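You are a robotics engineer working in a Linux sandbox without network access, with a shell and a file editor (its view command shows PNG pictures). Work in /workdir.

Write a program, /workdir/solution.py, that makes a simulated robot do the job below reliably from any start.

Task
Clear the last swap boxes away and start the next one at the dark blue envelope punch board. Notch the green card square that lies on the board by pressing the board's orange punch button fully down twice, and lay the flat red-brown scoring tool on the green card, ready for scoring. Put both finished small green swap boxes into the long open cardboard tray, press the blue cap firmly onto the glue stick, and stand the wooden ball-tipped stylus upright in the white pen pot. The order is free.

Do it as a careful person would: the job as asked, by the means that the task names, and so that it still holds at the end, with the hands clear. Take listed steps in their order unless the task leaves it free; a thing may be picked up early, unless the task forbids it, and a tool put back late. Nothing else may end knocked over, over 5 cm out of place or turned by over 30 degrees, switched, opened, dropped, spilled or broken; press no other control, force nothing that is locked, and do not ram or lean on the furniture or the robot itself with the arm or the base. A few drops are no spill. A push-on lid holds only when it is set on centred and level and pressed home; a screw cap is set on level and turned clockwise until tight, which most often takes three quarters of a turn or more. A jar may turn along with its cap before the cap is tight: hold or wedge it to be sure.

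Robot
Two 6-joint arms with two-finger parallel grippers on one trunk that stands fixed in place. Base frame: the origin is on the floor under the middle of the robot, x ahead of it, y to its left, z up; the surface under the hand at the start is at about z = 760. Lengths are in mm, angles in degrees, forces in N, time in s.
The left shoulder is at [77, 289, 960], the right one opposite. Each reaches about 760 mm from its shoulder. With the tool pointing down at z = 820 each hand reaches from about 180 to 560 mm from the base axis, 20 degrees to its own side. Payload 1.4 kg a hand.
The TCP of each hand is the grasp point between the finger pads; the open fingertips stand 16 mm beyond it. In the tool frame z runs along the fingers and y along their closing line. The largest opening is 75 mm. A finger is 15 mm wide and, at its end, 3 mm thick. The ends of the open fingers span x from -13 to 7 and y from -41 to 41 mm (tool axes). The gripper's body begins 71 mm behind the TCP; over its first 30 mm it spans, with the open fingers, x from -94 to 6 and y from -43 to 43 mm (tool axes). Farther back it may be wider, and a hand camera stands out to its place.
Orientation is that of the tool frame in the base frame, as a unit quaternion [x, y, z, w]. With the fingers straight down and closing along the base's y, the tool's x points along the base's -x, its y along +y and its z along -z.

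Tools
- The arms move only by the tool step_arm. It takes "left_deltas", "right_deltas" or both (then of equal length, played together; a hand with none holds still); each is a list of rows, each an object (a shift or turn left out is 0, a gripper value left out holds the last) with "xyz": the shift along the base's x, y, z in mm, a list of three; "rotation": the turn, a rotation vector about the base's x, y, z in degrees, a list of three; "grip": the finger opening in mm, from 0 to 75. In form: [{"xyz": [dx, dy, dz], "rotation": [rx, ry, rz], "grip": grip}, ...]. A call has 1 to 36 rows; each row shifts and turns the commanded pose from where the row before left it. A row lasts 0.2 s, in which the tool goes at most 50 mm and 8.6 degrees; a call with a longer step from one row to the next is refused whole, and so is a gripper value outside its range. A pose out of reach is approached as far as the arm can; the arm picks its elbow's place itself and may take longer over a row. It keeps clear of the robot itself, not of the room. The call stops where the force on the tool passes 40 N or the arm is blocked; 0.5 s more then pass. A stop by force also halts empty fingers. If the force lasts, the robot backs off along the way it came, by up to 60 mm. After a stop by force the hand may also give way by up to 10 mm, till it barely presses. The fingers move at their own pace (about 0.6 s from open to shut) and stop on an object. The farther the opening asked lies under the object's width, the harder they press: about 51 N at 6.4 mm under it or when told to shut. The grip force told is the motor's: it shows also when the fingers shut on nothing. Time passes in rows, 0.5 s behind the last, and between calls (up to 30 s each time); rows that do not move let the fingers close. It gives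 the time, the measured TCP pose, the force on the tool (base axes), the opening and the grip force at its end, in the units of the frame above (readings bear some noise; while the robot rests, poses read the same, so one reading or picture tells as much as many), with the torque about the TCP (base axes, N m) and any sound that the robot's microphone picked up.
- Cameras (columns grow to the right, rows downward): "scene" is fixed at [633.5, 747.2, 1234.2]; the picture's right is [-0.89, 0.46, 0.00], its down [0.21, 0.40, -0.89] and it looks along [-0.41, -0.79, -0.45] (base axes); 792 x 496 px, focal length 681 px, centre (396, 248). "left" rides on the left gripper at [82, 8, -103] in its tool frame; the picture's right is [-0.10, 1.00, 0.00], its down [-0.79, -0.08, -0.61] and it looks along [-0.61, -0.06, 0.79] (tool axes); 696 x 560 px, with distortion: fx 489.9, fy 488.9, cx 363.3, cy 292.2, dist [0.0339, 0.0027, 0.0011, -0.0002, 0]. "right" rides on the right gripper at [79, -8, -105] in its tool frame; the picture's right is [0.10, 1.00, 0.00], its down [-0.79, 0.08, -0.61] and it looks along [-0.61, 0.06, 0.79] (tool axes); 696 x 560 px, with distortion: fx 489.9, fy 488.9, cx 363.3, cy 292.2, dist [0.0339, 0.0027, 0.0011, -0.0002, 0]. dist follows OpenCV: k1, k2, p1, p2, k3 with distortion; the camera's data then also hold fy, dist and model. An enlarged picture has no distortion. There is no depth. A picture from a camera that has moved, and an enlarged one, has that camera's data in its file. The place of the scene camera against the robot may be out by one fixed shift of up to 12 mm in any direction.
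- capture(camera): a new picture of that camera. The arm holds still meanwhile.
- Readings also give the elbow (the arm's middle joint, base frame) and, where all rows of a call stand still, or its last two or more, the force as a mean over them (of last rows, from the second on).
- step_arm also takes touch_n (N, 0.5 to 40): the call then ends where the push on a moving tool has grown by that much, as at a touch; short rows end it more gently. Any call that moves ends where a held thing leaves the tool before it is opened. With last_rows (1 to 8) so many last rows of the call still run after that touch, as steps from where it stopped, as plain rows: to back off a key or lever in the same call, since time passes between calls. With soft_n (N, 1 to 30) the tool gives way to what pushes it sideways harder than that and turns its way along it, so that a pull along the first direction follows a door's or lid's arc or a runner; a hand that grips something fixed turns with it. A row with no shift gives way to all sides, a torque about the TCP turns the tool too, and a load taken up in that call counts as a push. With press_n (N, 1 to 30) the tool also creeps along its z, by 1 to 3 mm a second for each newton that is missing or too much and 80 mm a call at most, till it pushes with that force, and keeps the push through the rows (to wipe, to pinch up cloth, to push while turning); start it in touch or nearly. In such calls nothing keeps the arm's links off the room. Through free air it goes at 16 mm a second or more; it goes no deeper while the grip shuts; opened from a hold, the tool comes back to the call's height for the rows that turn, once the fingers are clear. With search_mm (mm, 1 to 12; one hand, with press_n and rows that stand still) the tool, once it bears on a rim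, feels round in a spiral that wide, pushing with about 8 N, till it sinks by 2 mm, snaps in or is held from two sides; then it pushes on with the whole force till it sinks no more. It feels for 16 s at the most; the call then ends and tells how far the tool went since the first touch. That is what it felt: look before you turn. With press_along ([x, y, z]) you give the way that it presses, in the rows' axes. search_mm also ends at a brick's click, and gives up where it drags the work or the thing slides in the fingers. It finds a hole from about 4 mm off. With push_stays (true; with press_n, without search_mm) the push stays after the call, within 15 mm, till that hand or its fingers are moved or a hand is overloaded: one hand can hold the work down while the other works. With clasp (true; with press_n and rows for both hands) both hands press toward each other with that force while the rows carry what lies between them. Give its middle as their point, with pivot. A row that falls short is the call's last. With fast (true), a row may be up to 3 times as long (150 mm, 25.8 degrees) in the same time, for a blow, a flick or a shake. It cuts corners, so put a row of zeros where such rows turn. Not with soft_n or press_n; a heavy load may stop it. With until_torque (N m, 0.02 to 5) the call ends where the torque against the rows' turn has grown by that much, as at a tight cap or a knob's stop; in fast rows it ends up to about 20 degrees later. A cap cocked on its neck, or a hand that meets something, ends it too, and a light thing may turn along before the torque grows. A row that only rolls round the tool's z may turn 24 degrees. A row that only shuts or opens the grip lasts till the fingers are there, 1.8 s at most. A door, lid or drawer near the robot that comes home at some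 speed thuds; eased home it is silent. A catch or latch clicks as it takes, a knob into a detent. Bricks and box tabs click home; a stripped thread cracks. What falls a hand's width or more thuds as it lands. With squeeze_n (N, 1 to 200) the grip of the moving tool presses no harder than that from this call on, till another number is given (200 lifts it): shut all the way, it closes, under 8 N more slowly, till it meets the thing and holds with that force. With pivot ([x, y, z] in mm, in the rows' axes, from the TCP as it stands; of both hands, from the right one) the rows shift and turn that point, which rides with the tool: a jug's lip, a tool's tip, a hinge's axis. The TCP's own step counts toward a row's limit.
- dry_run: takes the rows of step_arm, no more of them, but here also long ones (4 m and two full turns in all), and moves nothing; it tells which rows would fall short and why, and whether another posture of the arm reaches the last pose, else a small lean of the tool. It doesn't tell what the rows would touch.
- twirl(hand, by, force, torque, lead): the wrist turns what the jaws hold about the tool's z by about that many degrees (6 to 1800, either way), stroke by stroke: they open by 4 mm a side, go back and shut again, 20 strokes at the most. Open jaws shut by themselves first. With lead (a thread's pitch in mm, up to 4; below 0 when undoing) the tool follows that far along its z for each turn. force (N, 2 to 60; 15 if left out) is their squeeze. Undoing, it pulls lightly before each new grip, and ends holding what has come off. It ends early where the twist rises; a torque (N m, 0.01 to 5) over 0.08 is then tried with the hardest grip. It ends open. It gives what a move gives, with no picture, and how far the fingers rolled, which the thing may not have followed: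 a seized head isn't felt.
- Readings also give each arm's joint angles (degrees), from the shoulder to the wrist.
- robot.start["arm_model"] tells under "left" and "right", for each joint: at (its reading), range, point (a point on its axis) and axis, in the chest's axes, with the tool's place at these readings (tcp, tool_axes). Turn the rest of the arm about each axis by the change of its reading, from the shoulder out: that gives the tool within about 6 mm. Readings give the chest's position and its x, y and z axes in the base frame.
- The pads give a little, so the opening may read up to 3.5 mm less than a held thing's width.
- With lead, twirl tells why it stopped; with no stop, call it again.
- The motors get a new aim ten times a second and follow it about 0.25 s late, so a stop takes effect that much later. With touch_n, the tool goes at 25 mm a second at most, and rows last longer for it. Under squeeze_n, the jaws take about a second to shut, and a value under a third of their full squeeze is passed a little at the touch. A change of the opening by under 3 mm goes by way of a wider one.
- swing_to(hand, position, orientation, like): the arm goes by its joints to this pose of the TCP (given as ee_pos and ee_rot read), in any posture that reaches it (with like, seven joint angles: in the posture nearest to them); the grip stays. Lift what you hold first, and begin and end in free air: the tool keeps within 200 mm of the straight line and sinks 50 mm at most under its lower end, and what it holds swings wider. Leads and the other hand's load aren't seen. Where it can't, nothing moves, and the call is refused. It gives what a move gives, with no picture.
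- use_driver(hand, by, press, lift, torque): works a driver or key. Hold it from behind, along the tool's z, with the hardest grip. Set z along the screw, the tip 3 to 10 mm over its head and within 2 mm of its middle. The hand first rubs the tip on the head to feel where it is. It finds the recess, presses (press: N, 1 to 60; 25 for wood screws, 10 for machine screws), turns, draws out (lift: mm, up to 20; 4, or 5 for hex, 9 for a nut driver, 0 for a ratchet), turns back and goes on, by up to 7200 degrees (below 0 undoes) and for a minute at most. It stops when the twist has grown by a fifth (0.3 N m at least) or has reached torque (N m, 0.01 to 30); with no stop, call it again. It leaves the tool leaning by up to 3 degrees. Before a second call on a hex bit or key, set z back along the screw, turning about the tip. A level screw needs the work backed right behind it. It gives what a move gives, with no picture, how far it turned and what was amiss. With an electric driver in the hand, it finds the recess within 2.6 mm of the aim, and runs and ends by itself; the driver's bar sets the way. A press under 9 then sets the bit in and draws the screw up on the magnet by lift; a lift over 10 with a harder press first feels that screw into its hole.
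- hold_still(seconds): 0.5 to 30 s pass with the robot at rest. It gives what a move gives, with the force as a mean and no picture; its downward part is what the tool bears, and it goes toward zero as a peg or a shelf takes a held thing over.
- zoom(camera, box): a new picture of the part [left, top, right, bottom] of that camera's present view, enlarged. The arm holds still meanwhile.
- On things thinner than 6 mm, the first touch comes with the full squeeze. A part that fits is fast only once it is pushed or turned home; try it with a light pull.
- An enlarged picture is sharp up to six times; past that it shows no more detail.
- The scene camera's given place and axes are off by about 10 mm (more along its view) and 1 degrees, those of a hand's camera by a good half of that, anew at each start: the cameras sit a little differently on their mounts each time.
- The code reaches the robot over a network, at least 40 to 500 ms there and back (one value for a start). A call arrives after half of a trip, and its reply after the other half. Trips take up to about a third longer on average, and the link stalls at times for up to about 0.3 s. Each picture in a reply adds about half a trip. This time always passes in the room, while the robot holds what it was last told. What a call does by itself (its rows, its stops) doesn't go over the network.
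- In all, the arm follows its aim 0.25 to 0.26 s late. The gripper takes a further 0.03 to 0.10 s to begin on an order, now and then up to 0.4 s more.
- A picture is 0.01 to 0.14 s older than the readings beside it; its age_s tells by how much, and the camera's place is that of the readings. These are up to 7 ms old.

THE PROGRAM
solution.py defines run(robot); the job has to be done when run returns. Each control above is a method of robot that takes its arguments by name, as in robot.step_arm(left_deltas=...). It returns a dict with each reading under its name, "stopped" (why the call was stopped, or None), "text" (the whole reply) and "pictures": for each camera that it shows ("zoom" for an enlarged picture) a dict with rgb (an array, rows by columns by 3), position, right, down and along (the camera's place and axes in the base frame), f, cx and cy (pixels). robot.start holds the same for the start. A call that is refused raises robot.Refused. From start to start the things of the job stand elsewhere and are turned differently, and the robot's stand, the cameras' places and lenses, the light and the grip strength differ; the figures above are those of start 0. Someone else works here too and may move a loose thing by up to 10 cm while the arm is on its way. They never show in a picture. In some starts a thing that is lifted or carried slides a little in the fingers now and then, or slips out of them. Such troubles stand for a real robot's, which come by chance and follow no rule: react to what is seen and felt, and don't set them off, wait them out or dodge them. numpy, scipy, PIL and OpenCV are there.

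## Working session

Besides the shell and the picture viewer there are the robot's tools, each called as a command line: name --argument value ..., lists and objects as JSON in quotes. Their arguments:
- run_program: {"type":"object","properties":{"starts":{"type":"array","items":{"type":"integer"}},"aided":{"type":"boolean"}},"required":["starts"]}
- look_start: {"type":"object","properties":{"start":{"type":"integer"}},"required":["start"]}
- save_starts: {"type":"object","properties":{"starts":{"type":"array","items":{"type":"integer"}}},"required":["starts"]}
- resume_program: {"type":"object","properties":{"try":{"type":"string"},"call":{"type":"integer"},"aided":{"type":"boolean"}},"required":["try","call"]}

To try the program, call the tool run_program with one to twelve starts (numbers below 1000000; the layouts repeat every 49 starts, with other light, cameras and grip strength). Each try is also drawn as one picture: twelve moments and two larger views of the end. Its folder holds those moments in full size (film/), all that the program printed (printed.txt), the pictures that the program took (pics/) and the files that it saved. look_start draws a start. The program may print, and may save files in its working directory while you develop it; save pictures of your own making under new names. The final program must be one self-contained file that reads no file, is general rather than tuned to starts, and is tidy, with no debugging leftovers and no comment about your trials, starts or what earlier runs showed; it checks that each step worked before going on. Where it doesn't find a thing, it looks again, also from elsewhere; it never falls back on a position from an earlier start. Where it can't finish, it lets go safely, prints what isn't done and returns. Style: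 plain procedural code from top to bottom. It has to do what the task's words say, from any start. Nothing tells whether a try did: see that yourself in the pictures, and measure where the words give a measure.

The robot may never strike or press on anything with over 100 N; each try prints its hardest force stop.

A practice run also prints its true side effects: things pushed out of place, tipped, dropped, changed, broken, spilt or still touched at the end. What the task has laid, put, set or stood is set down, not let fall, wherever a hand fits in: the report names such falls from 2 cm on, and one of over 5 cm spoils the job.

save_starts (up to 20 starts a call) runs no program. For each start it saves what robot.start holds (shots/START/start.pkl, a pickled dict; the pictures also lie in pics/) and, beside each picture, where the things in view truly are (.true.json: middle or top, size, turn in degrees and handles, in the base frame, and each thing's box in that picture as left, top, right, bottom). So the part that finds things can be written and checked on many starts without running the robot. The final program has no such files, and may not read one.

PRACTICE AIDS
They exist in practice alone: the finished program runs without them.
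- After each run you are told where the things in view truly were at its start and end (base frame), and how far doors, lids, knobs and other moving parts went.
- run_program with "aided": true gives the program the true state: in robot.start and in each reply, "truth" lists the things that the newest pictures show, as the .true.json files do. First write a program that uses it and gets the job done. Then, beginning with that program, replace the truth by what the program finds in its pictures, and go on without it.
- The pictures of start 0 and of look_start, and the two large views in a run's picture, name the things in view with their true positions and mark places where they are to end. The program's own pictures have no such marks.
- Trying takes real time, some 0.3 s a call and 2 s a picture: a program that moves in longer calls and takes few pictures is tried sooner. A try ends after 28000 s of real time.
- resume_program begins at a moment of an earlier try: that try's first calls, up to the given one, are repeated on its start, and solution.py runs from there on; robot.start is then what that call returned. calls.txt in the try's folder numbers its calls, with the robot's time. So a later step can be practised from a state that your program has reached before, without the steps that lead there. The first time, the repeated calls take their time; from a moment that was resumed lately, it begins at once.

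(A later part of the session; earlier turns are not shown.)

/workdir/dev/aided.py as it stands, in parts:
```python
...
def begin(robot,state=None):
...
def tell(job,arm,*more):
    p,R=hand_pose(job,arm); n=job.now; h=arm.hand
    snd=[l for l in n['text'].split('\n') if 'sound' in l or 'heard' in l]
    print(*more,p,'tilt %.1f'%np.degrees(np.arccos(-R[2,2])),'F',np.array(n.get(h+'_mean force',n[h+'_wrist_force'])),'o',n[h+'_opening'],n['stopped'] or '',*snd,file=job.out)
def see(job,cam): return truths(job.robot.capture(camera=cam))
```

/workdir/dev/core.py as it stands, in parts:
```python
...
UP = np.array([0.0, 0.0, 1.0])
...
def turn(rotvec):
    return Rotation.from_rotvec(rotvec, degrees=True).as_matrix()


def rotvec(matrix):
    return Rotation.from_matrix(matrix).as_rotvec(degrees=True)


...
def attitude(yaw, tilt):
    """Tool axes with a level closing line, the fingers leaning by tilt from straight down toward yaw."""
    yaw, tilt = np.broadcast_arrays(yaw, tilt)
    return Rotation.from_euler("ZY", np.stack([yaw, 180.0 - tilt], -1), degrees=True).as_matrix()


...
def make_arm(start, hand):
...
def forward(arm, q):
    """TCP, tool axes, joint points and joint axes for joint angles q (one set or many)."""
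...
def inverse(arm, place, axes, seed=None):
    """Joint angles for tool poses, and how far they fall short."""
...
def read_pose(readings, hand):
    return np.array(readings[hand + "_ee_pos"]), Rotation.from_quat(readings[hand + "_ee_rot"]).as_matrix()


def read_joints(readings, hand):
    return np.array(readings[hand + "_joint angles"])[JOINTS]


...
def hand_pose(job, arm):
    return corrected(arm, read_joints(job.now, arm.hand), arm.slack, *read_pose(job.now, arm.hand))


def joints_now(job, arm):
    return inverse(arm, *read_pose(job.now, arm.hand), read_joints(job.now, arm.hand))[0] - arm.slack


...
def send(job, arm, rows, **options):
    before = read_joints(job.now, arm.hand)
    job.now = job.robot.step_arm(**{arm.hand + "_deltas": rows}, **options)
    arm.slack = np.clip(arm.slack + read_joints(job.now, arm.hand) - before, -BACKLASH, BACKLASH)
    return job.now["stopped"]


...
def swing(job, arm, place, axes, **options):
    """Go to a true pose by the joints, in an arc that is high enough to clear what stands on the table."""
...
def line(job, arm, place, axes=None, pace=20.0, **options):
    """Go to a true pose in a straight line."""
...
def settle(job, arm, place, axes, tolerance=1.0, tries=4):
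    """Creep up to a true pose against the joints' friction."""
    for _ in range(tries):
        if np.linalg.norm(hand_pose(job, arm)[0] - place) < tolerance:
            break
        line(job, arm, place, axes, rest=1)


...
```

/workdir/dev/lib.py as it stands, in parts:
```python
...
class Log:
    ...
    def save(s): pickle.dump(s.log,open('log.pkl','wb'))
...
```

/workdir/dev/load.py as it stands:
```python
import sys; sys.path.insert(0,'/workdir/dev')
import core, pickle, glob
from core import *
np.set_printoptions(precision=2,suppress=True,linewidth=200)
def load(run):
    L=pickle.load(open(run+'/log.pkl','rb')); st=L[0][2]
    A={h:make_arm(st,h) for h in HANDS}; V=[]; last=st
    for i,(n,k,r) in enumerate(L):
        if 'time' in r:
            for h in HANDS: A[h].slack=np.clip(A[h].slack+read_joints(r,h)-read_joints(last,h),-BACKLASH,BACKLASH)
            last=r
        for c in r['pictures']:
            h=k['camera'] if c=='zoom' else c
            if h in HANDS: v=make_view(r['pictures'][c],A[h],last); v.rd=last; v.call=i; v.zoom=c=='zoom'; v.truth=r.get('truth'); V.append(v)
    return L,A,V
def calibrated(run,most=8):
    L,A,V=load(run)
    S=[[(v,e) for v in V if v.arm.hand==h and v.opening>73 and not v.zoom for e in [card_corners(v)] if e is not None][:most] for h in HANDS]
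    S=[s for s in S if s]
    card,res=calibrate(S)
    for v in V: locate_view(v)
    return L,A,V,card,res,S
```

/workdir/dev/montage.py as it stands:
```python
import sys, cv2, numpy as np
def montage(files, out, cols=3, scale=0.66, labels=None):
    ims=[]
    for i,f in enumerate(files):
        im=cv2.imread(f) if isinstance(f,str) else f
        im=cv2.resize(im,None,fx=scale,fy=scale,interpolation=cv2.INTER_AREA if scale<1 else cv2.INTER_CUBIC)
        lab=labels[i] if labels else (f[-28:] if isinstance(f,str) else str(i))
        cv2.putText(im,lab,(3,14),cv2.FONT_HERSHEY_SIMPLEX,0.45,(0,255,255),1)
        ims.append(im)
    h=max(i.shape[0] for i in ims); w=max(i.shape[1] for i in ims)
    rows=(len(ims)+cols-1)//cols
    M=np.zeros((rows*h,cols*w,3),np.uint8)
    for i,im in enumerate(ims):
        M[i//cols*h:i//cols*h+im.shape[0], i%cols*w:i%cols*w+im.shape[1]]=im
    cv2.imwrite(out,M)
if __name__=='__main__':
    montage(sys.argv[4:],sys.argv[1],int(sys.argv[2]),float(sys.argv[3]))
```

```bash
cd /workdir; cat runs/009_start34/out.txt | grep -v '^left_\|^right_\|^chest' | cut -c1-330
```

```text
[332.1  50.   -0.2 104.3] 0.877793485839076 [7, 8] [(array([ 0. ,  0.3, -0. ,  0.3, -1.4, -1.6]), array([-3.6, -3.5,  5. , -0.3, -0.6, -0.3]), array([ 0.1,  1.3,  0.1,  0.5, -0.9,  0.4])), (array([-0. , -0.2,  0.2,  3.8,  0.3,  1.9]), array([-0.4, -3.6, -5.3,  0.2,  0. ,  0.1]), array([15.2, -1.3, -4.9, -0.2, -0.6,  0.1]))]
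calls 35
table 0 [ 328.  -328.9  783.9] tilt 0.4 F [-1.2 -0.3  1.9] o 0.2 
782 [ 328.2 -328.8  782. ] tilt 0.4 F [-0.3 -0.5  2.1] o 0.2 
779 [ 328.8 -329.1  779. ] tilt 0.3 F [-0.   0.1  2. ] o 0.2 
776 [ 328.  -329.3  775.4] tilt 0.5 F [-1.7  0.   1.8] o 0.2 
773 [ 328.8 -329.1  774. ] tilt 0.4 F [0.2 0.2 3.8] o 0.2 
770 [ 328.7 -329.4  773.7] tilt 0.4 F [ 0.6 -0.   5.8] o 0.2 
767 [ 328.9 -329.4  773.6] tilt 0.4 F [-0.2  0.3  8.7] o 0.2 
764 [ 328.7 -329.4  773.2] tilt 0.4 F [-1.3  0.5 10.6] o 0.2 
761 [ 328.8 -329.5  772.8] tilt 0.4 F [-3.   0.7 12.7] o 0.2 
table 35 [ 327.7 -329.3  783.9] tilt 34.8 F [-1.3 -0.8  3.2] o 0.2 
782 [ 329.  -329.5  781.1] tilt 34.9 F [ 0.  -0.2  2.7] o 0.2 
779 [ 329.3 -329.7  778.5] tilt 34.9 F [-0.8 -0.1  3.2] o 0.2 
776 [ 328.8 -329.5  776.2] tilt 34.9 F [-0.8 -0.9  3.2] o 0.2 
773 [ 329.2 -329.3  774.6] tilt 35.1 F [-4.7 -0.  10.3] o 0.2 
770 [ 329.1 -329.4  774.1] tilt 35.1 F [-7.8  0.7 17.7] o 0.2 
767 [ 329.1 -329.2  773.5] tilt 35.3 F [-12.6   1.2  25.5] o 0.2 
764 [ 328.2 -329.4  771.7] tilt 35.2 F [-15.5   1.5  31.9] o 0.2 
761 [ 327.4 -328.8  770.2] tilt 35.2 F [-16.5   0.9  34.4] o 0.2 
table -12 [ 327.9 -330.3  786.9] tilt 12.6 F [-1.7 -0.5  1.3] o 0.2 
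782 [ 328.5 -330.5  784.4] tilt 12.5 F [-2.1 -0.1  2.1] o 0.2 
779 [ 329.5 -330.2  781.2] tilt 12.4 F [-0.9 -0.4  2. ] o 0.2 
776 [ 329.4 -329.9  779.3] tilt 12.4 F [-0.5 -0.1  1.7] o 0.2 
773 [ 330.9 -330.5  775.9] tilt 12.2 F [-0.2 -0.2  1.9] o 0.2 
770 [ 331.2 -330.4  775.5] tilt 12.2 F [-1.6 -0.1  4.3] o 0.2 
767 [ 331.3 -330.6  775.2] tilt 12.1 F [-0.1  0.   6. ] o 0.2 
764 [ 331.1 -330.8  774.6] tilt 12.1 F [-0.9 -0.1  7.9] o 0.2 
761 [ 331.4 -330.8  774.3] tilt 12.0 F [-1.9 -0.1  8.7] o 0.2 
button [396.1  50.  815. ] [396.8  49.1 815.2] tilt 9.9 F [-4.1 -4.7  0.5] o 0.2 
812 -0.0 [397.6  49.9 812.3] tilt 10.1 F [0.8 0.7 1. ] o 0.2 
809 -0.0 [397.4  49.5 810.1] tilt 10.0 F [-1.8 -2.5  0.6] o 0.2 
806 -0.0 [398.2  50.6 809.3] tilt 10.4 F [-0.7 -0.8  1.9] o 0.2 
803 0.0 [397.3  50.6 807.5] tilt 10.4 F [1.5 0.8 3.2] o 0.2 
800 -0.0 [397.3  50.6 807.2] tilt 10.4 F [1.4 0.7 4.1] o 0.2 
797 0.5 [397.5  50.6 806.6] tilt 10.4 F [1.5 0.3 5.2] o 0.2 
794 0.5 [397.5  50.6 806.3] tilt 10.5 F [3.  2.7 6.1] o 0.2 
791 0.5 [396.9  51.1 806. ] tilt 10.5 F [0.5 0.1 6.4] o 0.2 
788 0.5 [397.   50.9 806. ] tilt 10.6 F [3.2 3.5 8. ] o 0.2 
785 0.5 [396.9  50.9 805.7] tilt 10.6 F [ 0.4 -0.2  8.3] o 0.2 
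782 0.6 [397.   50.8 805.3] tilt 10.7 F [ 2.3  2.5 10.2] o 0.2 
779 0.6 [397.   50.9 805.1] tilt 10.7 F [ 2.9  2.7 11.4] o 0.2 
time: 141.2
right joints allow a turn about the tool's z of: [120.0, -120.0]
time: 143.1
right joints allow a turn about the tool's z of: [120.0, -120.0]
```

```bash
cd /workdir/dev; cat > t_kp.py <<'E'
from load import *
L=pickle.load(open(sys.argv[1]+'/log.pkl','rb')); st=L[0][2]; h=sys.argv[2]; a=make_arm(st,h)
p,R=read_pose(st,h); D=[];T=[]
for n,k,r in L[1:]:
    if n!='step_arm' or h+'_deltas' not in k: continue
    for row in k[h+'_deltas']: p=p+row.get('xyz',[0,0,0]); R=turn(row.get('rotation',[0,0,0]))@R
    q=inverse(a,*read_pose(r,h),read_joints(r,h))[0]; qc,short=inverse(a,p,R,q)
    tcp,_,pts,ax=forward(a,q); F=np.array(r.get(h+'_mean force',r[h+'_wrist_force'])); M=np.array(r[h+'_moment'])
    tau=-(np.cross(ax,tcp-pts)@F/1000+ax@M); D.append(qc-q); T.append(tau)
D=np.array(D);T=np.array(T)
for j in range(6):
    c=np.polyfit(D[:,j],T[:,j],1); print(j,'kp %.1f Nm/rad'%np.degrees(c[0]),'zero %.2f'%c[1],'res %.2f'%np.std(np.polyval(c,D[:,j])-T[:,j]),'range',D[:,j].min().round(2),D[:,j].max().round(2))
print(np.c_[D,T][-42:-3:3])
E
python3 t_kp.py ../runs/009_start34 right
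```

```text
0 kp 22.7 Nm/rad zero 0.06 res 0.17 range -0.39 0.4
1 kp 71.5 Nm/rad zero 0.03 res 0.84 range -1.0 4.3
2 kp 93.7 Nm/rad zero 0.02 res 0.85 range -1.26 1.16
3 kp -5.2 Nm/rad zero -0.19 res 0.70 range -3.58 0.93
4 kp 0.9 Nm/rad zero -0.03 res 0.08 range -0.74 0.61
5 kp 8.3 Nm/rad zero 0.03 res 0.07 range -0.8 0.48
[[ 0.21  0.35  0.05 -0.17 -0.    0.13  0.13  0.7   0.4   0.21 -0.06  0.15]
 [ 0.23  0.56  0.24 -0.49  0.17  0.2   0.29  0.63  0.41  0.16 -0.17  0.03]
 [ 0.24  2.92  0.16 -2.28  0.09  0.1   0.05  3.78 -0.03 -0.18  0.13 -0.08]
 [-0.1  -0.68 -0.67  0.93  0.12  0.04  0.19 -0.9  -0.73 -0.2  -0.15  0.12]
 [ 0.09  0.37  0.05 -0.29 -0.04 -0.25  0.2   0.03 -0.51 -0.49 -0.1   0.01]
 [ 0.01  0.55  0.26 -0.46 -0.   -0.33  0.06  0.27 -0.09 -0.31 -0.01 -0.01]
 [ 0.12  1.3   0.59 -1.2   0.02 -0.22  0.    1.52  0.6  -0.48 -0.01  0.  ]
 [ 0.18 -0.79 -0.25  0.12  0.06 -0.04 -0.01 -0.48  0.1   0.49  0.05 -0.05]
 [ 0.23  1.2  -1.07  0.72 -0.02 -0.06  0.12 -0.42 -1.78 -1.68 -0.06  0.04]
 [ 0.12  0.54 -0.18 -0.07 -0.11 -0.08  0.07 -0.58 -1.67 -1.47 -0.02  0.01]
 [ 0.12  0.66  0.32 -0.17 -0.08 -0.04 -0.03  0.74  0.18 -0.23  0.04  0.02]
 [ 0.09  1.28  0.63 -1.1  -0.09 -0.07  0.43  2.59  1.69  0.35 -0.11  0.03]
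 [ 0.1   2.21  0.88 -2.07 -0.18 -0.05 -0.01  4.29  3.34  1.1  -0.01  0.01]]
```

```bash
cd /workdir/dev; cat >> t_kp.py <<'E'
print()
for n,k,r in [l for l in L if l[0]=='step_arm'][-45:-2:3]:
    q=read_joints(r,h); tcp,_,pts,ax=forward(a,q)
    print(r[h+'_wrist_force'],r[h+'_moment'],q,(pts[3]-tcp).round())
print(L[-3][2]['text'] if 'text' in L[-3][2] else '')
E
python3 t_kp.py ../runs/009_start34 right | tail -42
```

```text
0 kp 22.7 Nm/rad zero 0.06 res 0.17 range -0.39 0.4
1 kp 71.5 Nm/rad zero 0.03 res 0.84 range -1.0 4.3
2 kp 93.7 Nm/rad zero 0.02 res 0.85 range -1.26 1.16
3 kp -5.2 Nm/rad zero -0.19 res 0.70 range -3.58 0.93
4 kp 0.9 Nm/rad zero -0.03 res 0.08 range -0.74 0.61
5 kp 8.3 Nm/rad zero 0.03 res 0.07 range -0.8 0.48
[[ 0.21  0.35  0.05 -0.17 -0.    0.13  0.13  0.7   0.4   0.21 -0.06  0.15]
 [ 0.23  0.56  0.24 -0.49  0.17  0.2   0.29  0.63  0.41  0.16 -0.17  0.03]
 [ 0.24  2.92  0.16 -2.28  0.09  0.1   0.05  3.78 -0.03 -0.18  0.13 -0.08]
 [-0.1  -0.68 -0.67  0.93  0.12  0.04  0.19 -0.9  -0.73 -0.2  -0.15  0.12]
 [ 0.09  0.37  0.05 -0.29 -0.04 -0.25  0.2   0.03 -0.51 -0.49 -0.1   0.01]
 [ 0.01  0.55  0.26 -0.46 -0.   -0.33  0.06  0.27 -0.09 -0.31 -0.01 -0.01]
 [ 0.12  1.3   0.59 -1.2   0.02 -0.22  0.    1.52  0.6  -0.48 -0.01  0.  ]
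 [ 0.18 -0.79 -0.25  0.12  0.06 -0.04 -0.01 -0.48  0.1   0.49  0.05 -0.05]
 [ 0.23  1.2  -1.07  0.72 -0.02 -0.06  0.12 -0.42 -1.78 -1.68 -0.06  0.04]
 [ 0.12  0.54 -0.18 -0.07 -0.11 -0.08  0.07 -0.58 -1.67 -1.47 -0.02  0.01]
 [ 0.12  0.66  0.32 -0.17 -0.08 -0.04 -0.03  0.74  0.18 -0.23  0.04  0.02]
 [ 0.09  1.28  0.63 -1.1  -0.09 -0.07  0.43  2.59  1.69  0.35 -0.11  0.03]
 [ 0.1   2.21  0.88 -2.07 -0.18 -0.05 -0.01  4.29  3.34  1.1  -0.01  0.01]]

[2.1, -0.2, -3.4] [-0.05, -0.05, -0.05] [ -5.6  19.9 124.2  33.8  89.5  -7.4] [ 35.   1. 242.]
[-2.4, -1.1, 1.4] [-0.01, -0.08, 0.13] [ -8.3   0.4 160.9 -20.   84.8  -8.6] [-116.    8.  215.]
[-1.0, -0.6, 2.5] [-0.01, 0.08, -0.02] [ -8.2   3.3 161.4 -23.6  84.7  -8.6] [-117.    8.  214.]
[-11.9, 2.2, 24.7] [0.06, 0.52, 0.0] [ -8.3   4.3 162.1 -25.7  84.7  -8.6] [-119.    8.  213.]
[1.0, -1.1, -4.6] [-0.01, -0.08, 0.08] [ -7.9  -6.1 159.3 -11.4  84.8  -8.5] [-114.    7.  216.]
[-2.1, 0.3, 1.8] [0.02, 0.01, -0.01] [ -4.9  32.7 112.6  43.7  90.7  -6.7] [ 81.   0. 230.]
[-0.2, -0.3, 1.0] [0.03, 0.06, -0.02] [ -4.9  33.9 112.6  42.2  90.7  -6.7] [ 80.   0. 231.]
[-0.3, 0.3, 5.7] [0.03, -0.01, 0.0] [ -4.9  34.6 112.6  41.2  90.7  -6.8] [ 79.   1. 231.]
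[1.0, 0.1, -2.7] [-0.01, -0.03, -0.05] [ -5.   30.5 111.5  47.9  90.7  -6.8] [ 85.  -0. 229.]
[-4.6, -5.4, 1.1] [0.0, -0.03, 0.02] [47.2 52.6 63.1 49.3 89.7  0.5] [-13. -15. 243.]
[-4.1, -4.7, 0.5] [0.03, -0.02, 0.0] [47.4 53.2 62.2 50.1 89.6  0.5] [-11. -14. 244.]
[-0.3, 0.3, 0.8] [0.01, 0.03, 0.03] [47.4 53.6 62.9 48.5 89.6  0.5] [-12. -16. 243.]
[1.3, 0.2, 5.2] [-0.02, 0.06, 0.0] [47.5 53.7 63.5 47.9 89.7  0.5] [-12. -15. 243.]
[2.2, 2.2, 8.0] [-0.17, 0.13, 0.01] [47.4 53.4 64.  47.3 89.7  0.5] [-13. -16. 243.]
[2.2, 2.7, 11.3] [-0.21, 0.18, -0.01] [47.4 53.4 64.3 46.9 89.7  0.5] [-14. -17. 243.]
taken
```

```bash
cd /workdir/dev; cat > t_kp.py <<'E'
from load import *
L=pickle.load(open(sys.argv[1]+'/log.pkl','rb')); st=L[0][2]; h=sys.argv[2]; a=make_arm(st,h)
p,R=read_pose(st,h); D=[];T=[]
for n,k,r in L[1:]:
    if n!='step_arm' or h+'_deltas' not in k: continue
    for row in k[h+'_deltas']: p=p+row.get('xyz',[0,0,0]); R=turn(row.get('rotation',[0,0,0]))@R
    q=inverse(a,*read_pose(r,h),read_joints(r,h))[0]; qc,short=inverse(a,p,R,q)
    tcp,_,pts,ax=forward(a,q); F=np.array(r.get(h+'_mean force',r[h+'_wrist_force'])); M=np.array(r[h+'_moment'])
    tau=-(np.cross(ax,tcp-pts)@F/1000+ax@M)
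    if np.linalg.norm(F)>6: print((qc-q)[1:4],tau[1:4],F,M,(p-tcp).round(1))
E
python3 t_kp.py ../runs/009_start34 right
```

```text
[ 0.46  0.03 -0.03] [-1.15 -1.97 -1.62] [-4.6 -4.9 -1.8] [-0.03 -0.07  0.02] [-1.9  1.8 -3.8]
[ 1.04 -1.25  0.85] [-0.42 -1.62 -1.36] [-3.6 -4.8 -1.2] [0.06 0.02 0.01] [ 0.8  1.1 -1.1]
[ 1.53  0.82 -1.89] [ 2.11  1.1  -0.36] [-0.23  0.29  8.68] [0.03 0.04 0.02] [-3.2 -0.5 -9.7]
[ 2.01  0.9  -2.46] [ 2.41  0.92 -0.67] [-1.31  0.54 10.61] [0.03 0.03 0.03] [ -3.1  -0.4 -12.3]
[ 2.48  1.   -3.03] [ 2.66  0.52 -1.1 ] [-3.04  0.7  12.68] [-0.01 -0.02  0.05] [ -3.1  -0.4 -14.9]
[ 1.04  0.11 -0.57] [ 1.57  0.16 -0.03] [-4.69 -0.03 10.29] [ 0.07  0.24 -0.01] [-1.8  1.3 -3.9]
[ 1.97  0.26 -1.67] [ 2.72  0.34 -0.01] [-7.77  0.68 17.67] [0.07 0.42 0.03] [-1.7  1.4 -6.4]
[ 2.92  0.16 -2.28] [ 3.78 -0.03 -0.18] [-12.56   1.24  25.54] [0.06 0.52 0.  ] [-1.7  1.2 -8.9]
[ 3.55  0.08 -2.95] [ 4.65 -0.14 -0.26] [-15.5    1.54  31.92] [0.1  0.7  0.04] [ -0.7   1.4 -10. ]
[ 4.3  -0.05 -3.58] [ 5.09 -0.05 -0.13] [-16.47   0.91  34.38] [ 0.04  0.69 -0.02] [  0.1   0.8 -11.5]
[ 1.3   0.59 -1.2 ] [ 1.52  0.6  -0.48] [-0.09  0.    6.  ] [ 0.03 -0.01  0.  ] [-3.7  0.7 -8.4]
[ 1.7   0.63 -1.63] [ 1.83  0.44 -0.85] [-0.9  -0.06  7.93] [ 0.07  0.02 -0.06] [ -3.6   0.9 -10.8]
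[ 2.19  0.63 -2.01] [ 1.84  0.13 -1.14] [-1.88 -0.15  8.74] [ 0.06  0.03 -0.03] [ -3.8   0.9 -13.5]
[ 1.2  -1.07  0.72] [-0.42 -1.78 -1.68] [-4.6 -5.4  1.1] [ 0.   -0.03  0.02] [-1.7  1.  -5.2]
[ 1.03 -0.91  0.45] [-0.71 -1.92 -1.65] [-4.2 -5.7  0.4] [ 0.04 -0.04 -0.02] [-0.8  1.1 -4.5]
[ 0.77 -0.63  0.28] [-0.62 -1.85 -1.64] [-4.2 -5.6  0.6] [ 0.05 -0.02  0.01] [-0.7  0.9 -3.6]
[ 0.54 -0.18 -0.07] [-0.58 -1.67 -1.47] [-4.1 -4.7  0.5] [ 0.03 -0.02  0.  ] [-1.   0.8 -3.6]
[ 1.6   0.69 -1.37] [3.32 2.66 0.92] [3.   2.73 6.12] [-0.13  0.14  0.01] [ -2.2  -0.9 -16. ]
[ 1.83  0.89 -1.8 ] [2.95 1.65 0.05] [0.46 0.14 6.42] [-0.12  0.13 -0.02] [ -2.2  -0.8 -18.7]
[ 2.21  0.88 -2.07] [4.29 3.34 1.1 ] [3.19 3.5  7.98] [-0.17  0.13  0.01] [ -2.3  -0.6 -21.7]
[ 2.45  1.06 -2.49] [3.81 2.08 0.03] [ 0.42 -0.16  8.32] [-0.13  0.13  0.04] [ -2.2  -0.6 -24.4]
[ 2.85  0.92 -2.59] [5.09 3.45 0.74] [ 2.29  2.45 10.23] [-0.21  0.2   0.02] [ -2.3  -0.5 -27. ]
[ 3.07  1.16 -3.06] [5.76 3.96 0.92] [ 2.85  2.71 11.43] [-0.21  0.18 -0.01] [ -2.3  -0.6 -29.8]
```

```bash
cd /workdir
cat > solution.py <<'E'
import sys; sys.path.insert(0,'/workdir/dev')
from aided import *
def run(robot):
    job=begin(robot,'/workdir/runs/009_start34/state.pkl'); arm=job.arms['right']; T=job.things
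    def rep(*a):
        t=see(job,'right'); c,s=t.get('cap'),t.get('stick'); tell(job,arm,*a,*[(x.place.tolist(),x.t['tilt']) if x else None for x in (c,s)]); return c,s
    ax=attitude(25,24); p=T['cap'].place*[1,1,0]+785*UP
    swing(job,arm,p+60*UP,ax,grip=45); line(job,arm,p+15*UP,ax,rest=1); line(job,arm,p,ax,pace=8,rest=1); settle(job,arm,p,ax); rep('at cap')
    send(job,arm,[{'grip':0},{}]); rep('shut'); off=hand_pose(job,arm)[0]-T['cap'].place
    line(job,arm,p+100*UP,ax); q=T['stick'].place*[1,1,0]+off+(845+14+6)*UP
    line(job,arm,q+10*UP,ax,rest=1); line(job,arm,q,ax,rest=1); settle(job,arm,q,ax,.6); c,s=rep('above')
    job.robot.zoom(camera='right',box=[230,120,490,330])
    for i in range(14):
        line(job,arm,q-3*(i+1)*UP,ax,rest=2) if i<7 else send(job,arm,[{'xyz':[0,0,-3]},{},{}]); rep(i)
    for i in range(8):
        send(job,arm,[{'xyz':[0,0,-2]}]*4+[{},{}]); rep('push',i)
    job.robot.save()
E
```

```text
(no output)
```

resume_program --try "009_start34" --call 35 --aided true

```text
start 34: the program ran to its end; ended at 124 s after 63 calls; force stops 2, the hardest at 40 N; side effects: glue stick cap is still touched; picture: runs/010_start34/film.png
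truly, at the start (base frame, mm): orange punch button middle [399.0, 50.0, 787.0], slid to -0.0 (shut 0.0, open 8.0); swap box middle [549.0, 215.0, 773.0], turned -90.0 degrees; cardboard tray top [296.0, 332.0, 764.0], turned -174.0 degrees; swap box middle [549.0, 125.0, 773.0], turned -90.0 degrees; glue stick middle [549.0, 15.0, 804.0], turned -90.0 degrees; scoring tool middle [213.0, -185.0, 763.0], turned -96.0 degrees; card square middle [335.0, 50.0, 768.0]; ball stylus middle [444.0, -280.0, 764.0], turned 44.0 degrees; pen pot top [362.0, -179.0, 764.0], turned -97.0 degrees; pen pot middle [362.0, -179.0, 809.0], turned -97.0 degrees; envelope punch board middle [341.0, 49.0, 771.0], turned -90.0 degrees; cardboard tray middle [296.0, 332.0, 774.0], turned -174.0 degrees; glue stick cap middle [550.0, -70.0, 778.0], turned -90.0 degrees; circle punch lever middle [547.0, -276.0, 802.0], turned to -0.0 degrees (shut 0.0, open 7.0); circle punch middle [553.0, -275.0, 775.0], turned -86.0 degrees; heart punch lever middle [554.0, -385.0, 803.0], turned to -0.0 degrees (shut 0.0, open 7.0)
truly, at the end (base frame, mm): orange punch button middle [399.0, 50.0, 787.0], slid to -0.0 (shut 0.0, open 8.0); swap box middle [550.0, 215.0, 773.0], turned -90.0 degrees; cardboard tray top [296.0, 332.0, 764.0], turned -174.0 degrees; swap box middle [550.0, 125.0, 773.0], turned -90.0 degrees; glue stick middle [566.0, 24.0, 804.0], turned -88.0 degrees; scoring tool middle [213.0, -185.0, 763.0], turned -96.0 degrees; card square middle [335.0, 50.0, 768.0]; pen pot top [362.0, -179.0, 764.0], turned -97.0 degrees; glue stick cap middle [566.0, 24.0, 838.0], turned -88.0 degrees; grid paper pad middle [650.0, 35.0, 762.0], turned -86.0 degrees; web address sign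 middle [761.0, 50.0, 764.0]; cardboard tray middle [296.0, 332.0, 774.0], turned -174.0 degrees; envelope punch board middle [341.0, 49.0, 771.0], turned -90.0 degrees; pen pot middle [362.0, -179.0, 809.0], turned -97.0 degrees; circle punch lever middle [547.0, -276.0, 802.0], turned to -0.0 degrees (shut 0.0, open 7.0); circle punch middle [553.0, -275.0, 775.0], turned -86.0 degrees
truly, parts that move: orange punch button slides from 0 (shut) to 8 (open) mm: -0 at the start, -0 to -0 on the way, -0 at the end; circle punch lever turns from 0 (shut) to 7 (open) degrees: -0 at the start, -0 to -0 on the way, -0 at the end; heart punch lever turns from 0 (shut) to 7 (open) degrees: -0 at the start, -0 to -0 on the way, -0 at the end; flower embosser lever turns from 0 (shut) to 7 (open) degrees: -0 at the start, -0 to -0 on the way, -0 at the end
```

```bash
cd /workdir; cat runs/010*/out.txt | cut -c1-230
```

```text
at cap ([550.0, -70.0, 778.0], 0) ([549.0, 15.0, 804.0], 0) [546.3 -69.8 785.2] tilt 23.8 F [-4.8 -2.6  1.2] o 45.0 
shut ([550.0, -70.0, 778.0], 0) ([549.0, 15.0, 804.0], 0) [546.5 -69.8 785.2] tilt 23.8 F [-2.4 -0.8  0.8] o 24.2 
above ([535.0, 5.0, 859.0], 0) ([550.0, 15.0, 805.0], 1) [539.6  10.  865.1] tilt 21.9 F [5.  4.  0.9] o 24.2 stopped in row 4 (right hand): the force on the tool passed its limit at 40 N (the readings are from after the stop); th
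0 ([543.0, 10.0, 866.0], 2) ([549.0, 15.0, 804.0], 0) [548.4  16.8 877. ] tilt 25.2 F [-4.  -2.9 -1.4] o 24.2 
1 ([545.0, 13.0, 859.0], 2) ([550.0, 15.0, 805.0], 0) [547.9  17.  868.9] tilt 24.8 F [10.5  7.1  0.7] o 24.2 
2 ([545.0, 13.0, 859.0], 1) ([550.0, 15.0, 804.0], 0) [546.8  15.9 868.1] tilt 24.8 F [6.2 3.7 1.1] o 24.2 
3 ([545.0, 13.0, 856.0], 1) ([548.0, 14.0, 805.0], 2) [546.1  16.1 864.3] tilt 24.7 F [ 0.5 -0.4  1.2] o 24.2 
4 ([545.0, 13.0, 854.0], 1) ([548.0, 14.0, 805.0], 2) [546.1  16.8 863.1] tilt 24.5 F [-4.2 -3.3  0.2] o 24.2 
5 ([552.0, 17.0, 853.0], 3) ([552.0, 16.0, 805.0], 4) [552.1  20.5 860.9] tilt 26.2 F [4.6 3.1 3.4] o 24.2 
6 ([543.0, 11.0, 838.0], 0) ([543.0, 11.0, 804.0], 0) [543.5  13.9 846. ] tilt 23.3 F [1.1 1.3 1.8] o 24.2  heard: snap
7 ([543.0, 11.0, 838.0], 0) ([543.0, 11.0, 804.0], 0) [543.5  13.3 846. ] tilt 23.3 F [4.1 3.5 3.2] o 24.2 
8 ([543.0, 11.0, 838.0], 0) ([543.0, 11.0, 804.0], 0) [543.4  13.5 845.7] tilt 23.2 F [3.6 2.6 3.5] o 24.2 
9 ([543.0, 11.0, 838.0], 0) ([543.0, 11.0, 804.0], 0) [543.1  12.8 845.2] tilt 23.3 F [7.7 5.4 5.2] o 24.2 
10 ([543.0, 11.0, 838.0], 0) ([544.0, 11.0, 804.0], 0) [543.2  13.  845. ] tilt 23.3 F [6.2 4.5 6.7] o 24.2 
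11 ([544.0, 11.0, 838.0], 0) ([544.0, 11.0, 804.0], 0) [543.   13.2 844.7] tilt 23.5 F [7.3 5.5 7.2] o 24.2 
12 ([544.0, 11.0, 838.0], 0) ([544.0, 11.0, 804.0], 0) [543.2  13.2 844.6] tilt 23.6 F [6.8 5.4 8. ] o 24.2 
13 ([544.0, 11.0, 838.0], 0) ([544.0, 11.0, 804.0], 0) [542.9  13.2 844.2] tilt 23.7 F [6.2 4.5 8.9] o 24.2 
push 0 ([544.0, 11.0, 838.0], 1) ([544.0, 11.0, 804.0], 0) [542.7  13.1 843.7] tilt 24.0 F [ 5.7  4.4 10.4] o 24.2 
push 1 ([544.0, 11.0, 838.0], 1) ([545.0, 11.0, 804.0], 1) [542.8  12.8 842.6] tilt 24.2 F [ 4.8  3.9 11.6] o 24.2 
push 2 ([545.0, 12.0, 838.0], 1) ([546.0, 12.0, 804.0], 0) [544.   13.7 842.1] tilt 24.6 F [ 2.   2.  13.8] o 24.2 
push 3 ([547.0, 13.0, 838.0], 0) ([547.0, 13.0, 804.0], 0) [545.2  13.9 841.3] tilt 25.2 F [ 3.4  3.2 15.7] o 24.2 
push 4 ([548.0, 13.0, 838.0], 0) ([548.0, 13.0, 804.0], 1) [546.5  14.8 840.6] tilt 25.6 F [-0.8  0.1 16.6] o 24.2 
push 5 ([556.0, 18.0, 838.0], 1) ([556.0, 18.0, 804.0], 0) [552.9  19.1 839.9] tilt 27.5 F [-4.3 -2.4 15.7] o 24.2 
push 6 ([564.0, 22.0, 838.0], 1) ([564.0, 23.0, 804.0], 1) [560.1  24.  839. ] tilt 29.5 F [-4.  -2.2 16.5] o 24.2 
push 7 ([566.0, 24.0, 838.0], 1) ([566.0, 24.0, 804.0], 1) [562.3  25.4 838.4] tilt 30.2 F [-4.2 -2.1 18.1] o 24.2 
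```

```bash
cd /workdir/runs/010_start34; python3 - <<'E'
import pickle
L=pickle.load(open('log.pkl','rb'))
for i,(n,k,r) in enumerate(L[:32]):
    if n=='step_arm': print(i,r['right_joint angles'],r['right_ee_pos'],len(k['right_deltas']),(r['stopped'] or '')[:330],[l for l in r['text'].split('\n') if 'heard' in l or 'short' in l])
E
ls pics | grep png | tr '\n' ' '; cd pics; python3 /workdir/dev/montage.py /workdir/view/m1.png 3 0.75 $(ls *.png | sed -n '3p;4p;6p;8p;10p;11p')
```

```text
1 [26.6, 49.9, 0.0, 62.4, 38.8, 89.5, -0.7] [550.3, -53.9, 860.8] 18  []
2 [26.1, 52.8, 0.0, 68.5, 29.7, 89.5, -0.6] [552.5, -57.5, 812.5] 6  []
3 [26.1, 53.9, 0.0, 70.6, 27.1, 89.8, -0.7] [549.6, -60.7, 793.9] 5  []
4 [26.1, 53.8, 0.0, 70.5, 27.5, 89.8, -0.7] [548.9, -60.8, 795.1] 2  []
5 [26.0, 53.8, 0.0, 70.3, 26.8, 89.9, -0.7] [552.3, -59.5, 797.0] 2  []
6 [26.0, 53.8, 0.0, 70.3, 27.6, 89.7, -0.7] [549.6, -61.2, 795.8] 2  []
7 [26.0, 53.8, 0.0, 70.2, 27.6, 89.7, -0.7] [550.2, -61.0, 796.4] 2  []
9 [26.0, 53.8, 0.0, 70.1, 27.5, 89.7, -0.7] [550.8, -60.8, 796.6] 2  []
11 [25.8, 49.0, 0.0, 57.0, 46.5, 89.6, -0.8] [548.4, -63.1, 890.0] 7  []
12 [34.4, 71.1, 0.0, 15.6, 66.6, 93.0, 6.6] [540.4, 24.8, 885.5] 7  []
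13 [34.5, 62.8, 0.0, 28.3, 55.9, 93.1, 7.2] [552.5, 34.4, 910.6] 4  []
14 [34.2, 65.4, 0.0, 25.0, 58.0, 93.1, 7.0] [553.7, 30.8, 900.5] 4  []
15 [34.2, 66.6, 0.0, 27.9, 57.6, 93.1, 7.0] [546.0, 25.6, 872.4] 4 stopped in row 1 (right hand): the force on the tool passed its limit at 40 N (the readings are from after the stop); the commanded pose is now the measured one []
16 [34.0, 64.9, 0.0, 25.5, 60.1, 93.1, 6.9] [547.0, 23.6, 899.6] 4  []
17 [34.1, 67.4, 0.0, 25.0, 61.3, 93.0, 6.7] [541.0, 20.8, 876.5] 4 stopped in row 4 (right hand): the force on the tool passed its limit at 40 N (the readings are from after the stop); the commanded pose is now the measured one []
20 [34.2, 66.3, 0.0, 25.1, 58.8, 92.9, 6.7] [549.5, 28.6, 889.8] 5  []
22 [34.2, 65.5, 0.0, 28.5, 56.5, 92.8, 6.7] [549.1, 28.9, 881.7] 5  []
24 [34.3, 64.7, 0.0, 30.2, 55.7, 92.9, 6.7] [547.6, 28.4, 880.9] 3  []
26 [34.4, 64.8, 0.0, 30.9, 55.2, 93.0, 6.7] [546.9, 28.7, 877.0] 5  []
28 [34.3, 65.2, 0.0, 30.2, 55.5, 93.1, 7.0] [547.2, 28.4, 875.6] 3  []
30 [34.1, 65.0, 0.0, 31.6, 52.6, 93.1, 6.6] [554.6, 30.5, 874.2] 5  []
054_right.png 056_right.png 066_right.png 067_zoom.png 070_right.png 072_right.png 074_right.png 076_right.png 079_right.png 081_right.png 083_right.png 086_right.png 088_right.png 090_right.png 092_right.png 095_right.png 097_right.png 099_right.png 101_right.png 104_right.png 106_right.png 108_right.png 110_right.png 113_right.png 115_right.png 117_right.png 
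```

View /workdir/view/m1.png

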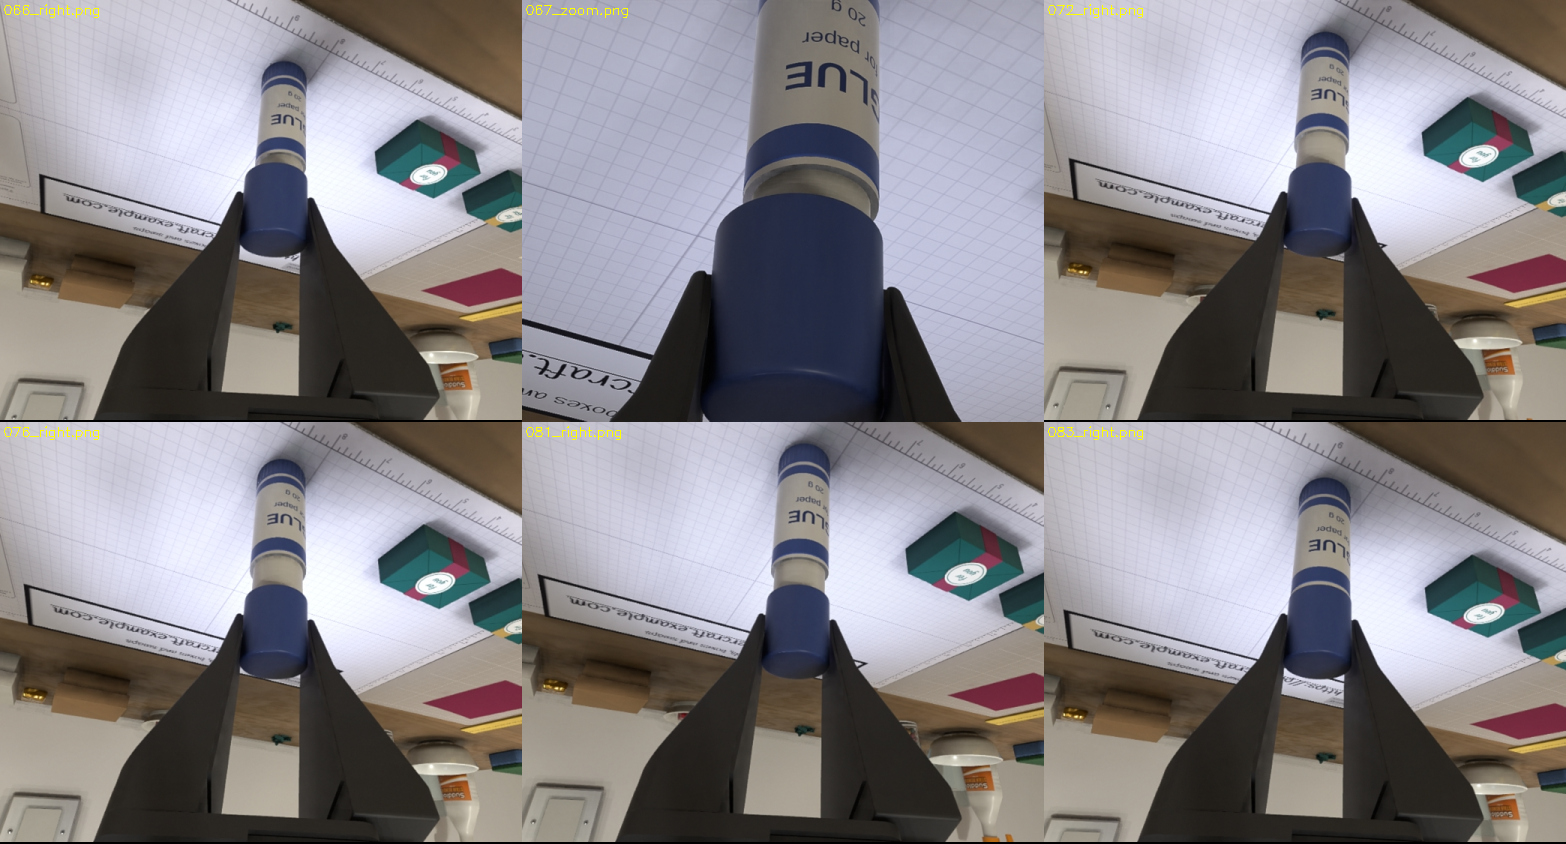

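```bash
cd /workdir
cat > solution.py <<'E'
import sys; sys.path.insert(0,'/workdir/dev')
from aided import *
def run(robot):
    job=begin(robot,'/workdir/runs/009_start34/state.pkl'); arm=job.arms['right']; T=job.things; R=[]
    for p,ax in ((np.array([549,-25,910.]),attitude(30,34)),(np.array([340,-330,860.]),attitude(0,0))):
        swing(job,arm,p,ax,rest=1); q=joints_now(job,arm)+arm.lag; c=q.copy()
        for j in range(6):
            for d in [.3]*5+[-.3]*10+[.3]*5:
                n=c.copy(); n[j]+=d; P,A=forward(arm,np.array([c,n]))[:2]; c=n
                send(job,arm,[{'xyz':(P[1]-P[0]).tolist(),'rotation':rotvec(A[1]@A[0].T).tolist()}])
                R.append((j,c-q,joints_now(job,arm)+arm.slack-q,job.now['right_wrist_force']))
    pickle.dump(R,open('r.pkl','wb'))
E
```

```text
(no output)
```

resume_program --try "009_start34" --call 35

```text
start 34: the program ran to its end; ended at 265 s after 242 calls; force stops 0; side effects: none; picture: runs/011_start34/film.png
truly, at the start (base frame, mm): orange punch button middle [399.0, 50.0, 787.0], slid to -0.0 (shut 0.0, open 8.0); swap box middle [549.0, 215.0, 773.0], turned -90.0 degrees; cardboard tray top [296.0, 332.0, 764.0], turned -174.0 degrees; swap box middle [549.0, 125.0, 773.0], turned -90.0 degrees; glue stick middle [549.0, 15.0, 804.0], turned -90.0 degrees; scoring tool middle [213.0, -185.0, 763.0], turned -96.0 degrees; card square middle [335.0, 50.0, 768.0]; ball stylus middle [444.0, -280.0, 764.0], turned 44.0 degrees; pen pot top [362.0, -179.0, 764.0], turned -97.0 degrees; pen pot middle [362.0, -179.0, 809.0], turned -97.0 degrees; envelope punch board middle [341.0, 49.0, 771.0], turned -90.0 degrees; cardboard tray middle [296.0, 332.0, 774.0], turned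 -174.0 degrees; glue stick cap middle [550.0, -70.0, 778.0], turned -90.0 degrees; circle punch lever middle [547.0, -276.0, 802.0], turned to -0.0 degrees (shut 0.0, open 7.0); circle punch middle [553.0, -275.0, 775.0], turned -86.0 degrees; heart punch lever middle [554.0, -385.0, 803.0], turned to -0.0 degrees (shut 0.0, open 7.0)
truly, at the end (base frame, mm): orange punch button middle [399.0, 50.0, 787.0], slid to -0.0 (shut 0.0, open 8.0); swap box middle [549.0, 215.0, 773.0], turned -90.0 degrees; cardboard tray top [296.0, 332.0, 764.0], turned -174.0 degrees; swap box middle [549.0, 125.0, 773.0], turned -90.0 degrees; glue stick middle [549.0, 15.0, 804.0], turned -90.0 degrees; scoring tool middle [213.0, -185.0, 763.0], turned -96.0 degrees; card square middle [335.0, 50.0, 768.0]; ball stylus middle [444.0, -280.0, 764.0], turned 44.0 degrees; pen pot top [362.0, -179.0, 764.0], turned -97.0 degrees; pen pot middle [362.0, -179.0, 809.0], turned -97.0 degrees; circle punch lever middle [547.0, -276.0, 802.0], turned to -0.0 degrees (shut 0.0, open 7.0); cardboard tray middle [296.0, 332.0, 774.0], turned -174.0 degrees; heart punch lever middle [554.0, -385.0, 803.0], turned to -0.0 degrees (shut 0.0, open 7.0); circle punch middle [553.0, -275.0, 775.0], turned -86.0 degrees; heart punch middle [558.0, -385.0, 775.0], turned -95.0 degrees; flower embosser lever middle [563.0, -501.0, 808.0], turned to -0.0 degrees (shut 0.0, open 7.0)
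truly, parts that move: orange punch button slides from 0 (shut) to 8 (open) mm: -0 at the start, -0 to -0 on the way, -0 at the end; circle punch lever turns from 0 (shut) to 7 (open) degrees: -0 at the start, -0 to -0 on the way, -0 at the end; heart punch lever turns from 0 (shut) to 7 (open) degrees: -0 at the start, -0 to -0 on the way, -0 at the end; flower embosser lever turns from 0 (shut) to 7 (open) degrees: -0 at the start, -0 to -0 on the way, -0 at the end
```

```bash
cd /workdir; python3 - <<'E'
import pickle,glob,numpy as np
np.set_printoptions(precision=2,suppress=True,linewidth=220)
R=pickle.load(open(glob.glob('runs/011*/r.pkl')[0],'rb'))
for k in range(12):
    B=R[k*20:k*20+20]; j=B[0][0]; Q=np.array([b[2] for b in B]); C=np.array([b[1] for b in B])
    if k==0: print('cmd',(100*C[:,0]).round().astype(int))
    for i in range(6):
        if i==j or np.ptp(Q[:,i])>.2: print('J%d'%(j+1),'own' if i==j else '->%d'%(i+1),(100*Q[:,i]).round().astype(int))
E
```

```text
cmd [  30   60   90  120  150  120   90   60   30    0  -30  -60  -90 -120 -150 -120  -90  -60  -30    0]
J1 own [  38   71  105  129  159  147  128  102   64   37    9  -25  -59  -88 -117 -102  -85  -63  -35   -2]
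J1 ->2 [25 21 10 24 12 15 23 30 16 15 22 18 13 -1  8 29 14 17 13 11]
J1 ->3 [-125 -117  -96  -94  -68  -71  -36  -21    2    7  -19   -7    0   23   11  -32   -2   -1    1   -6]
J1 ->4 [107  90  78  83  65  65  52  36  27  16  37  29  32  10  17  49  21  18  15  23]
J1 ->5 [ 0 15 14  2  2 -5 11 10  8 15  3  3  0 -8 -4  0 -6  4  3  2]
J1 ->6 [-17 -16 -20 -27 -24 -32 -16 -27 -28 -20 -28 -28 -34 -37 -29 -27 -34 -28 -26 -28]
J2 own [ 31  33  47  98 123 119 107 108  97 104  98  87  14  15 -24 -10  -9 -26 -28 -17]
J2 ->3 [-32 -36   0 -23 -60 -59 -51 -72 -32 -56 -56 -38  19  -3 -16 -29 -46  -7  -4  -3]
J2 ->4 [55 46 17 49 74 77 43 80 23 54 46 49 -6 41 42 66 71 21 20 22]
J2 ->5 [10 15  9 -8  4  3  1 14  1 13  3  0  6 13 12  2  9  4  6 14]
J3 ->2 [-22   5   8   5   0   7   9   2   2  -5  20   3  10  16   8  12  12  12   8  22]
J3 own [   8  -34  -22   12   81   59   54   38  -23   -4 -125  -82 -111 -117 -194 -126 -111 -103  -88 -118]
J3 ->4 [ 11  77  65  54  28  59  35  57  73  45 104  51  72  24  57  15  23  16  67  82]
J3 ->5 [-13 -13  -2  -5   1   0 -10  -9   1   7  -1  -7  -9  -5  -7   4  10  11   6  -9]
J4 ->2 [25 17 30 28 20 21 19 23 12 12 24 22 31 24 33 23 23 26 24 25]
J4 ->3 [-104  -90  -78  -62  -38  -28  -39  -60  -36  -27  -50  -41  -63  -41  -52  -32  -40  -51  -45  -13]
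J4 own [124 108 174 172 165 159 156 162  85  76  39  32   5 -72 -59 -79 -47 -40 -17  -3]
J4 ->5 [-14 -12   9   6   1   2 -10  -4  -4   0   2   1  -4   1  -3   1   5   3   3   0]
J5 ->2 [29 26 20 27 26 26 22 32 33 33 36 32 32 28 25 30 31 26 41 19]
J5 ->3 [-21 -33 -23 -51 -35 -33 -26 -46 -47 -44 -53 -41 -44 -38   2   5   2   8 -45 -28]
J5 ->4 [15 40 31 51 24 23 21 39 37 34 44 30 32 25  4  8 11 -7 73 49]
J5 own [  -7   42   59  106  111  112  116  100   42   46    8  -15  -68  -93 -123 -122 -125 -100  -29  -41]
J5 ->6 [-30 -30 -22 -30 -22 -26 -22 -20 -34 -29 -29 -29 -36 -34 -36 -24 -27 -45 -33 -42]
J6 ->3 [-34 -30 -34 -32 -48 -50 -46 -27 -11 -11 -35 -35 -81 -73 -80 -62 -83 -47 -31 -31]
J6 ->4 [ 53  49  51  48  67  66  64  34  24  21  37  38  78  73 106  71  92  49  37  37]
J6 ->5 [-26 -20 -20  -9 -16 -17 -17   1   0  -1  -7  -6  -3  14  -1 -19  -6  12   7   7]
J6 own [  -4    9    3   64   96   94   95   56   54   18  -26  -24  -89  -78 -137 -134 -125  -95  -66  -66]
J1 own [ 47  71 111 120 140 128 105  89  74  39   3 -29 -43 -85 -97 -86 -70 -41 -17  20]
J1 ->2 [49 49 37 45 43 46 27 38 25 29 31 30 26 33 35 26 23 29 27 26]
J1 ->3 [-77 -73 -64 -71 -64 -72 -53 -62 -42 -45 -48 -49 -47 -48 -49 -42 -40 -48 -45 -45]
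J1 ->4 [49 56 48 58 78 94 59 68 49 83 60 62 62 58 56 59 60 62 63 63]
J1 ->5 [-11  -9  -9  -8 -16 -16 -20  -7  -9  -6   2   1  12   0  -1   0   0   1 -10  -9]
J1 ->6 [33 22 16 26 23 10 -1 18 14 13 11  2 23 27 26 26 30 25 26 41]
J2 ->1 [18 22 15 22 22  8  4 16  5 15 24 24 -3 10 12 15 12 10 15 20]
J2 own [ 32  34  45  58  56  51  54  45  35  34  33  18 -29 -78 -83 -87 -80 -77 -69 -63]
J2 ->3 [-48 -45 -31 -42 -35 -31 -42 -34 -36 -34 -59 -59 -57 -49 -56 -50 -51 -52 -37 -44]
J2 ->4 [71 55 54 51 45 48 55 67 67 67 80 84 73 56 67 54 71 69 69 70]
J2 ->5 [ -8  -9 -18  -7  -7 -19  -7  -6  -7  -7   4   2 -17 -11 -11 -12 -10 -10  -8  -7]
J2 ->6 [15 19 13  8  7  6 13 13 14 13 21 21  6  8  9 13  9  7  0  6]
J3 ->1 [22 11 20  4  8  4 25 22 23 20 21 30 14 12 18 23 10 30 23 28]
J3 ->2 [-63 -38 -36 -31 -25 -22 -26 -25 -28 -28 -21 -25 -21 -31 -22 -27 -13 -26 -31 -15]
J3 own [ -43  -11   18   48   82   79   65   48   13    3  -53  -75 -102 -130 -161 -161 -151 -126  -92  -97]
J3 ->4 [68 48 51 62 56 68 85 67 81 56 71 39 64 55 64 58 58 79 64 86]
J3 ->5 [ -7 -15 -10 -17  -2 -12   0  -4   5   1  -3   2 -10  -4  -5  -5 -15   1  -9  -5]
J4 ->1 [28 29 31 32 28 31 28 26 15 10 14 23 21 11 14 29 34 20 26 28]
J4 ->3 [-57 -57 -65 -44 -49 -40 -38 -51 -45 -46 -40 -48 -48 -47 -45 -58 -58 -46 -54 -55]
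J4 own [ 72 101 151 159 174 172 155 169  88  88  16  28  28 -30 -32 -23 -21  -2  51  49]
J5 ->1 [20 10 14 30 20 23 17 20 21 21 23 29 34 24 20 23 11 40 28 30]
J5 ->4 [44 43 63 42 51 51 41 78 81 83 71 78 67 70 74 75 78 66 66 46]
J5 own [   6    5   20   99  100  100   87   80   46   46   10  -12  -60  -83 -129 -117 -117  -71  -71  -27]
J5 ->6 [16  7 22 24 25 29 23 26 29 29 31 38 10 12 10 12 11 16 15 16]
J6 ->1 [28 29 32 11 18 18 18 11 21 21 17 19  9 14 14 14 16 14 15 16]
J6 ->4 [42 42 44 61 57 59 59 60 62 77 67 68 55 70 70 71 73 59 60 46]
J6 ->5 [-26 -26 -25 -35 -23 -23 -23 -24 -24 -11 -13 -14 -28 -16 -17 -17 -17 -17 -17 -17]
J6 own [  49   49   65   89   96   96   96   89   65   41   15   -7  -62  -80 -103 -103 -102  -80  -68  -33]
```

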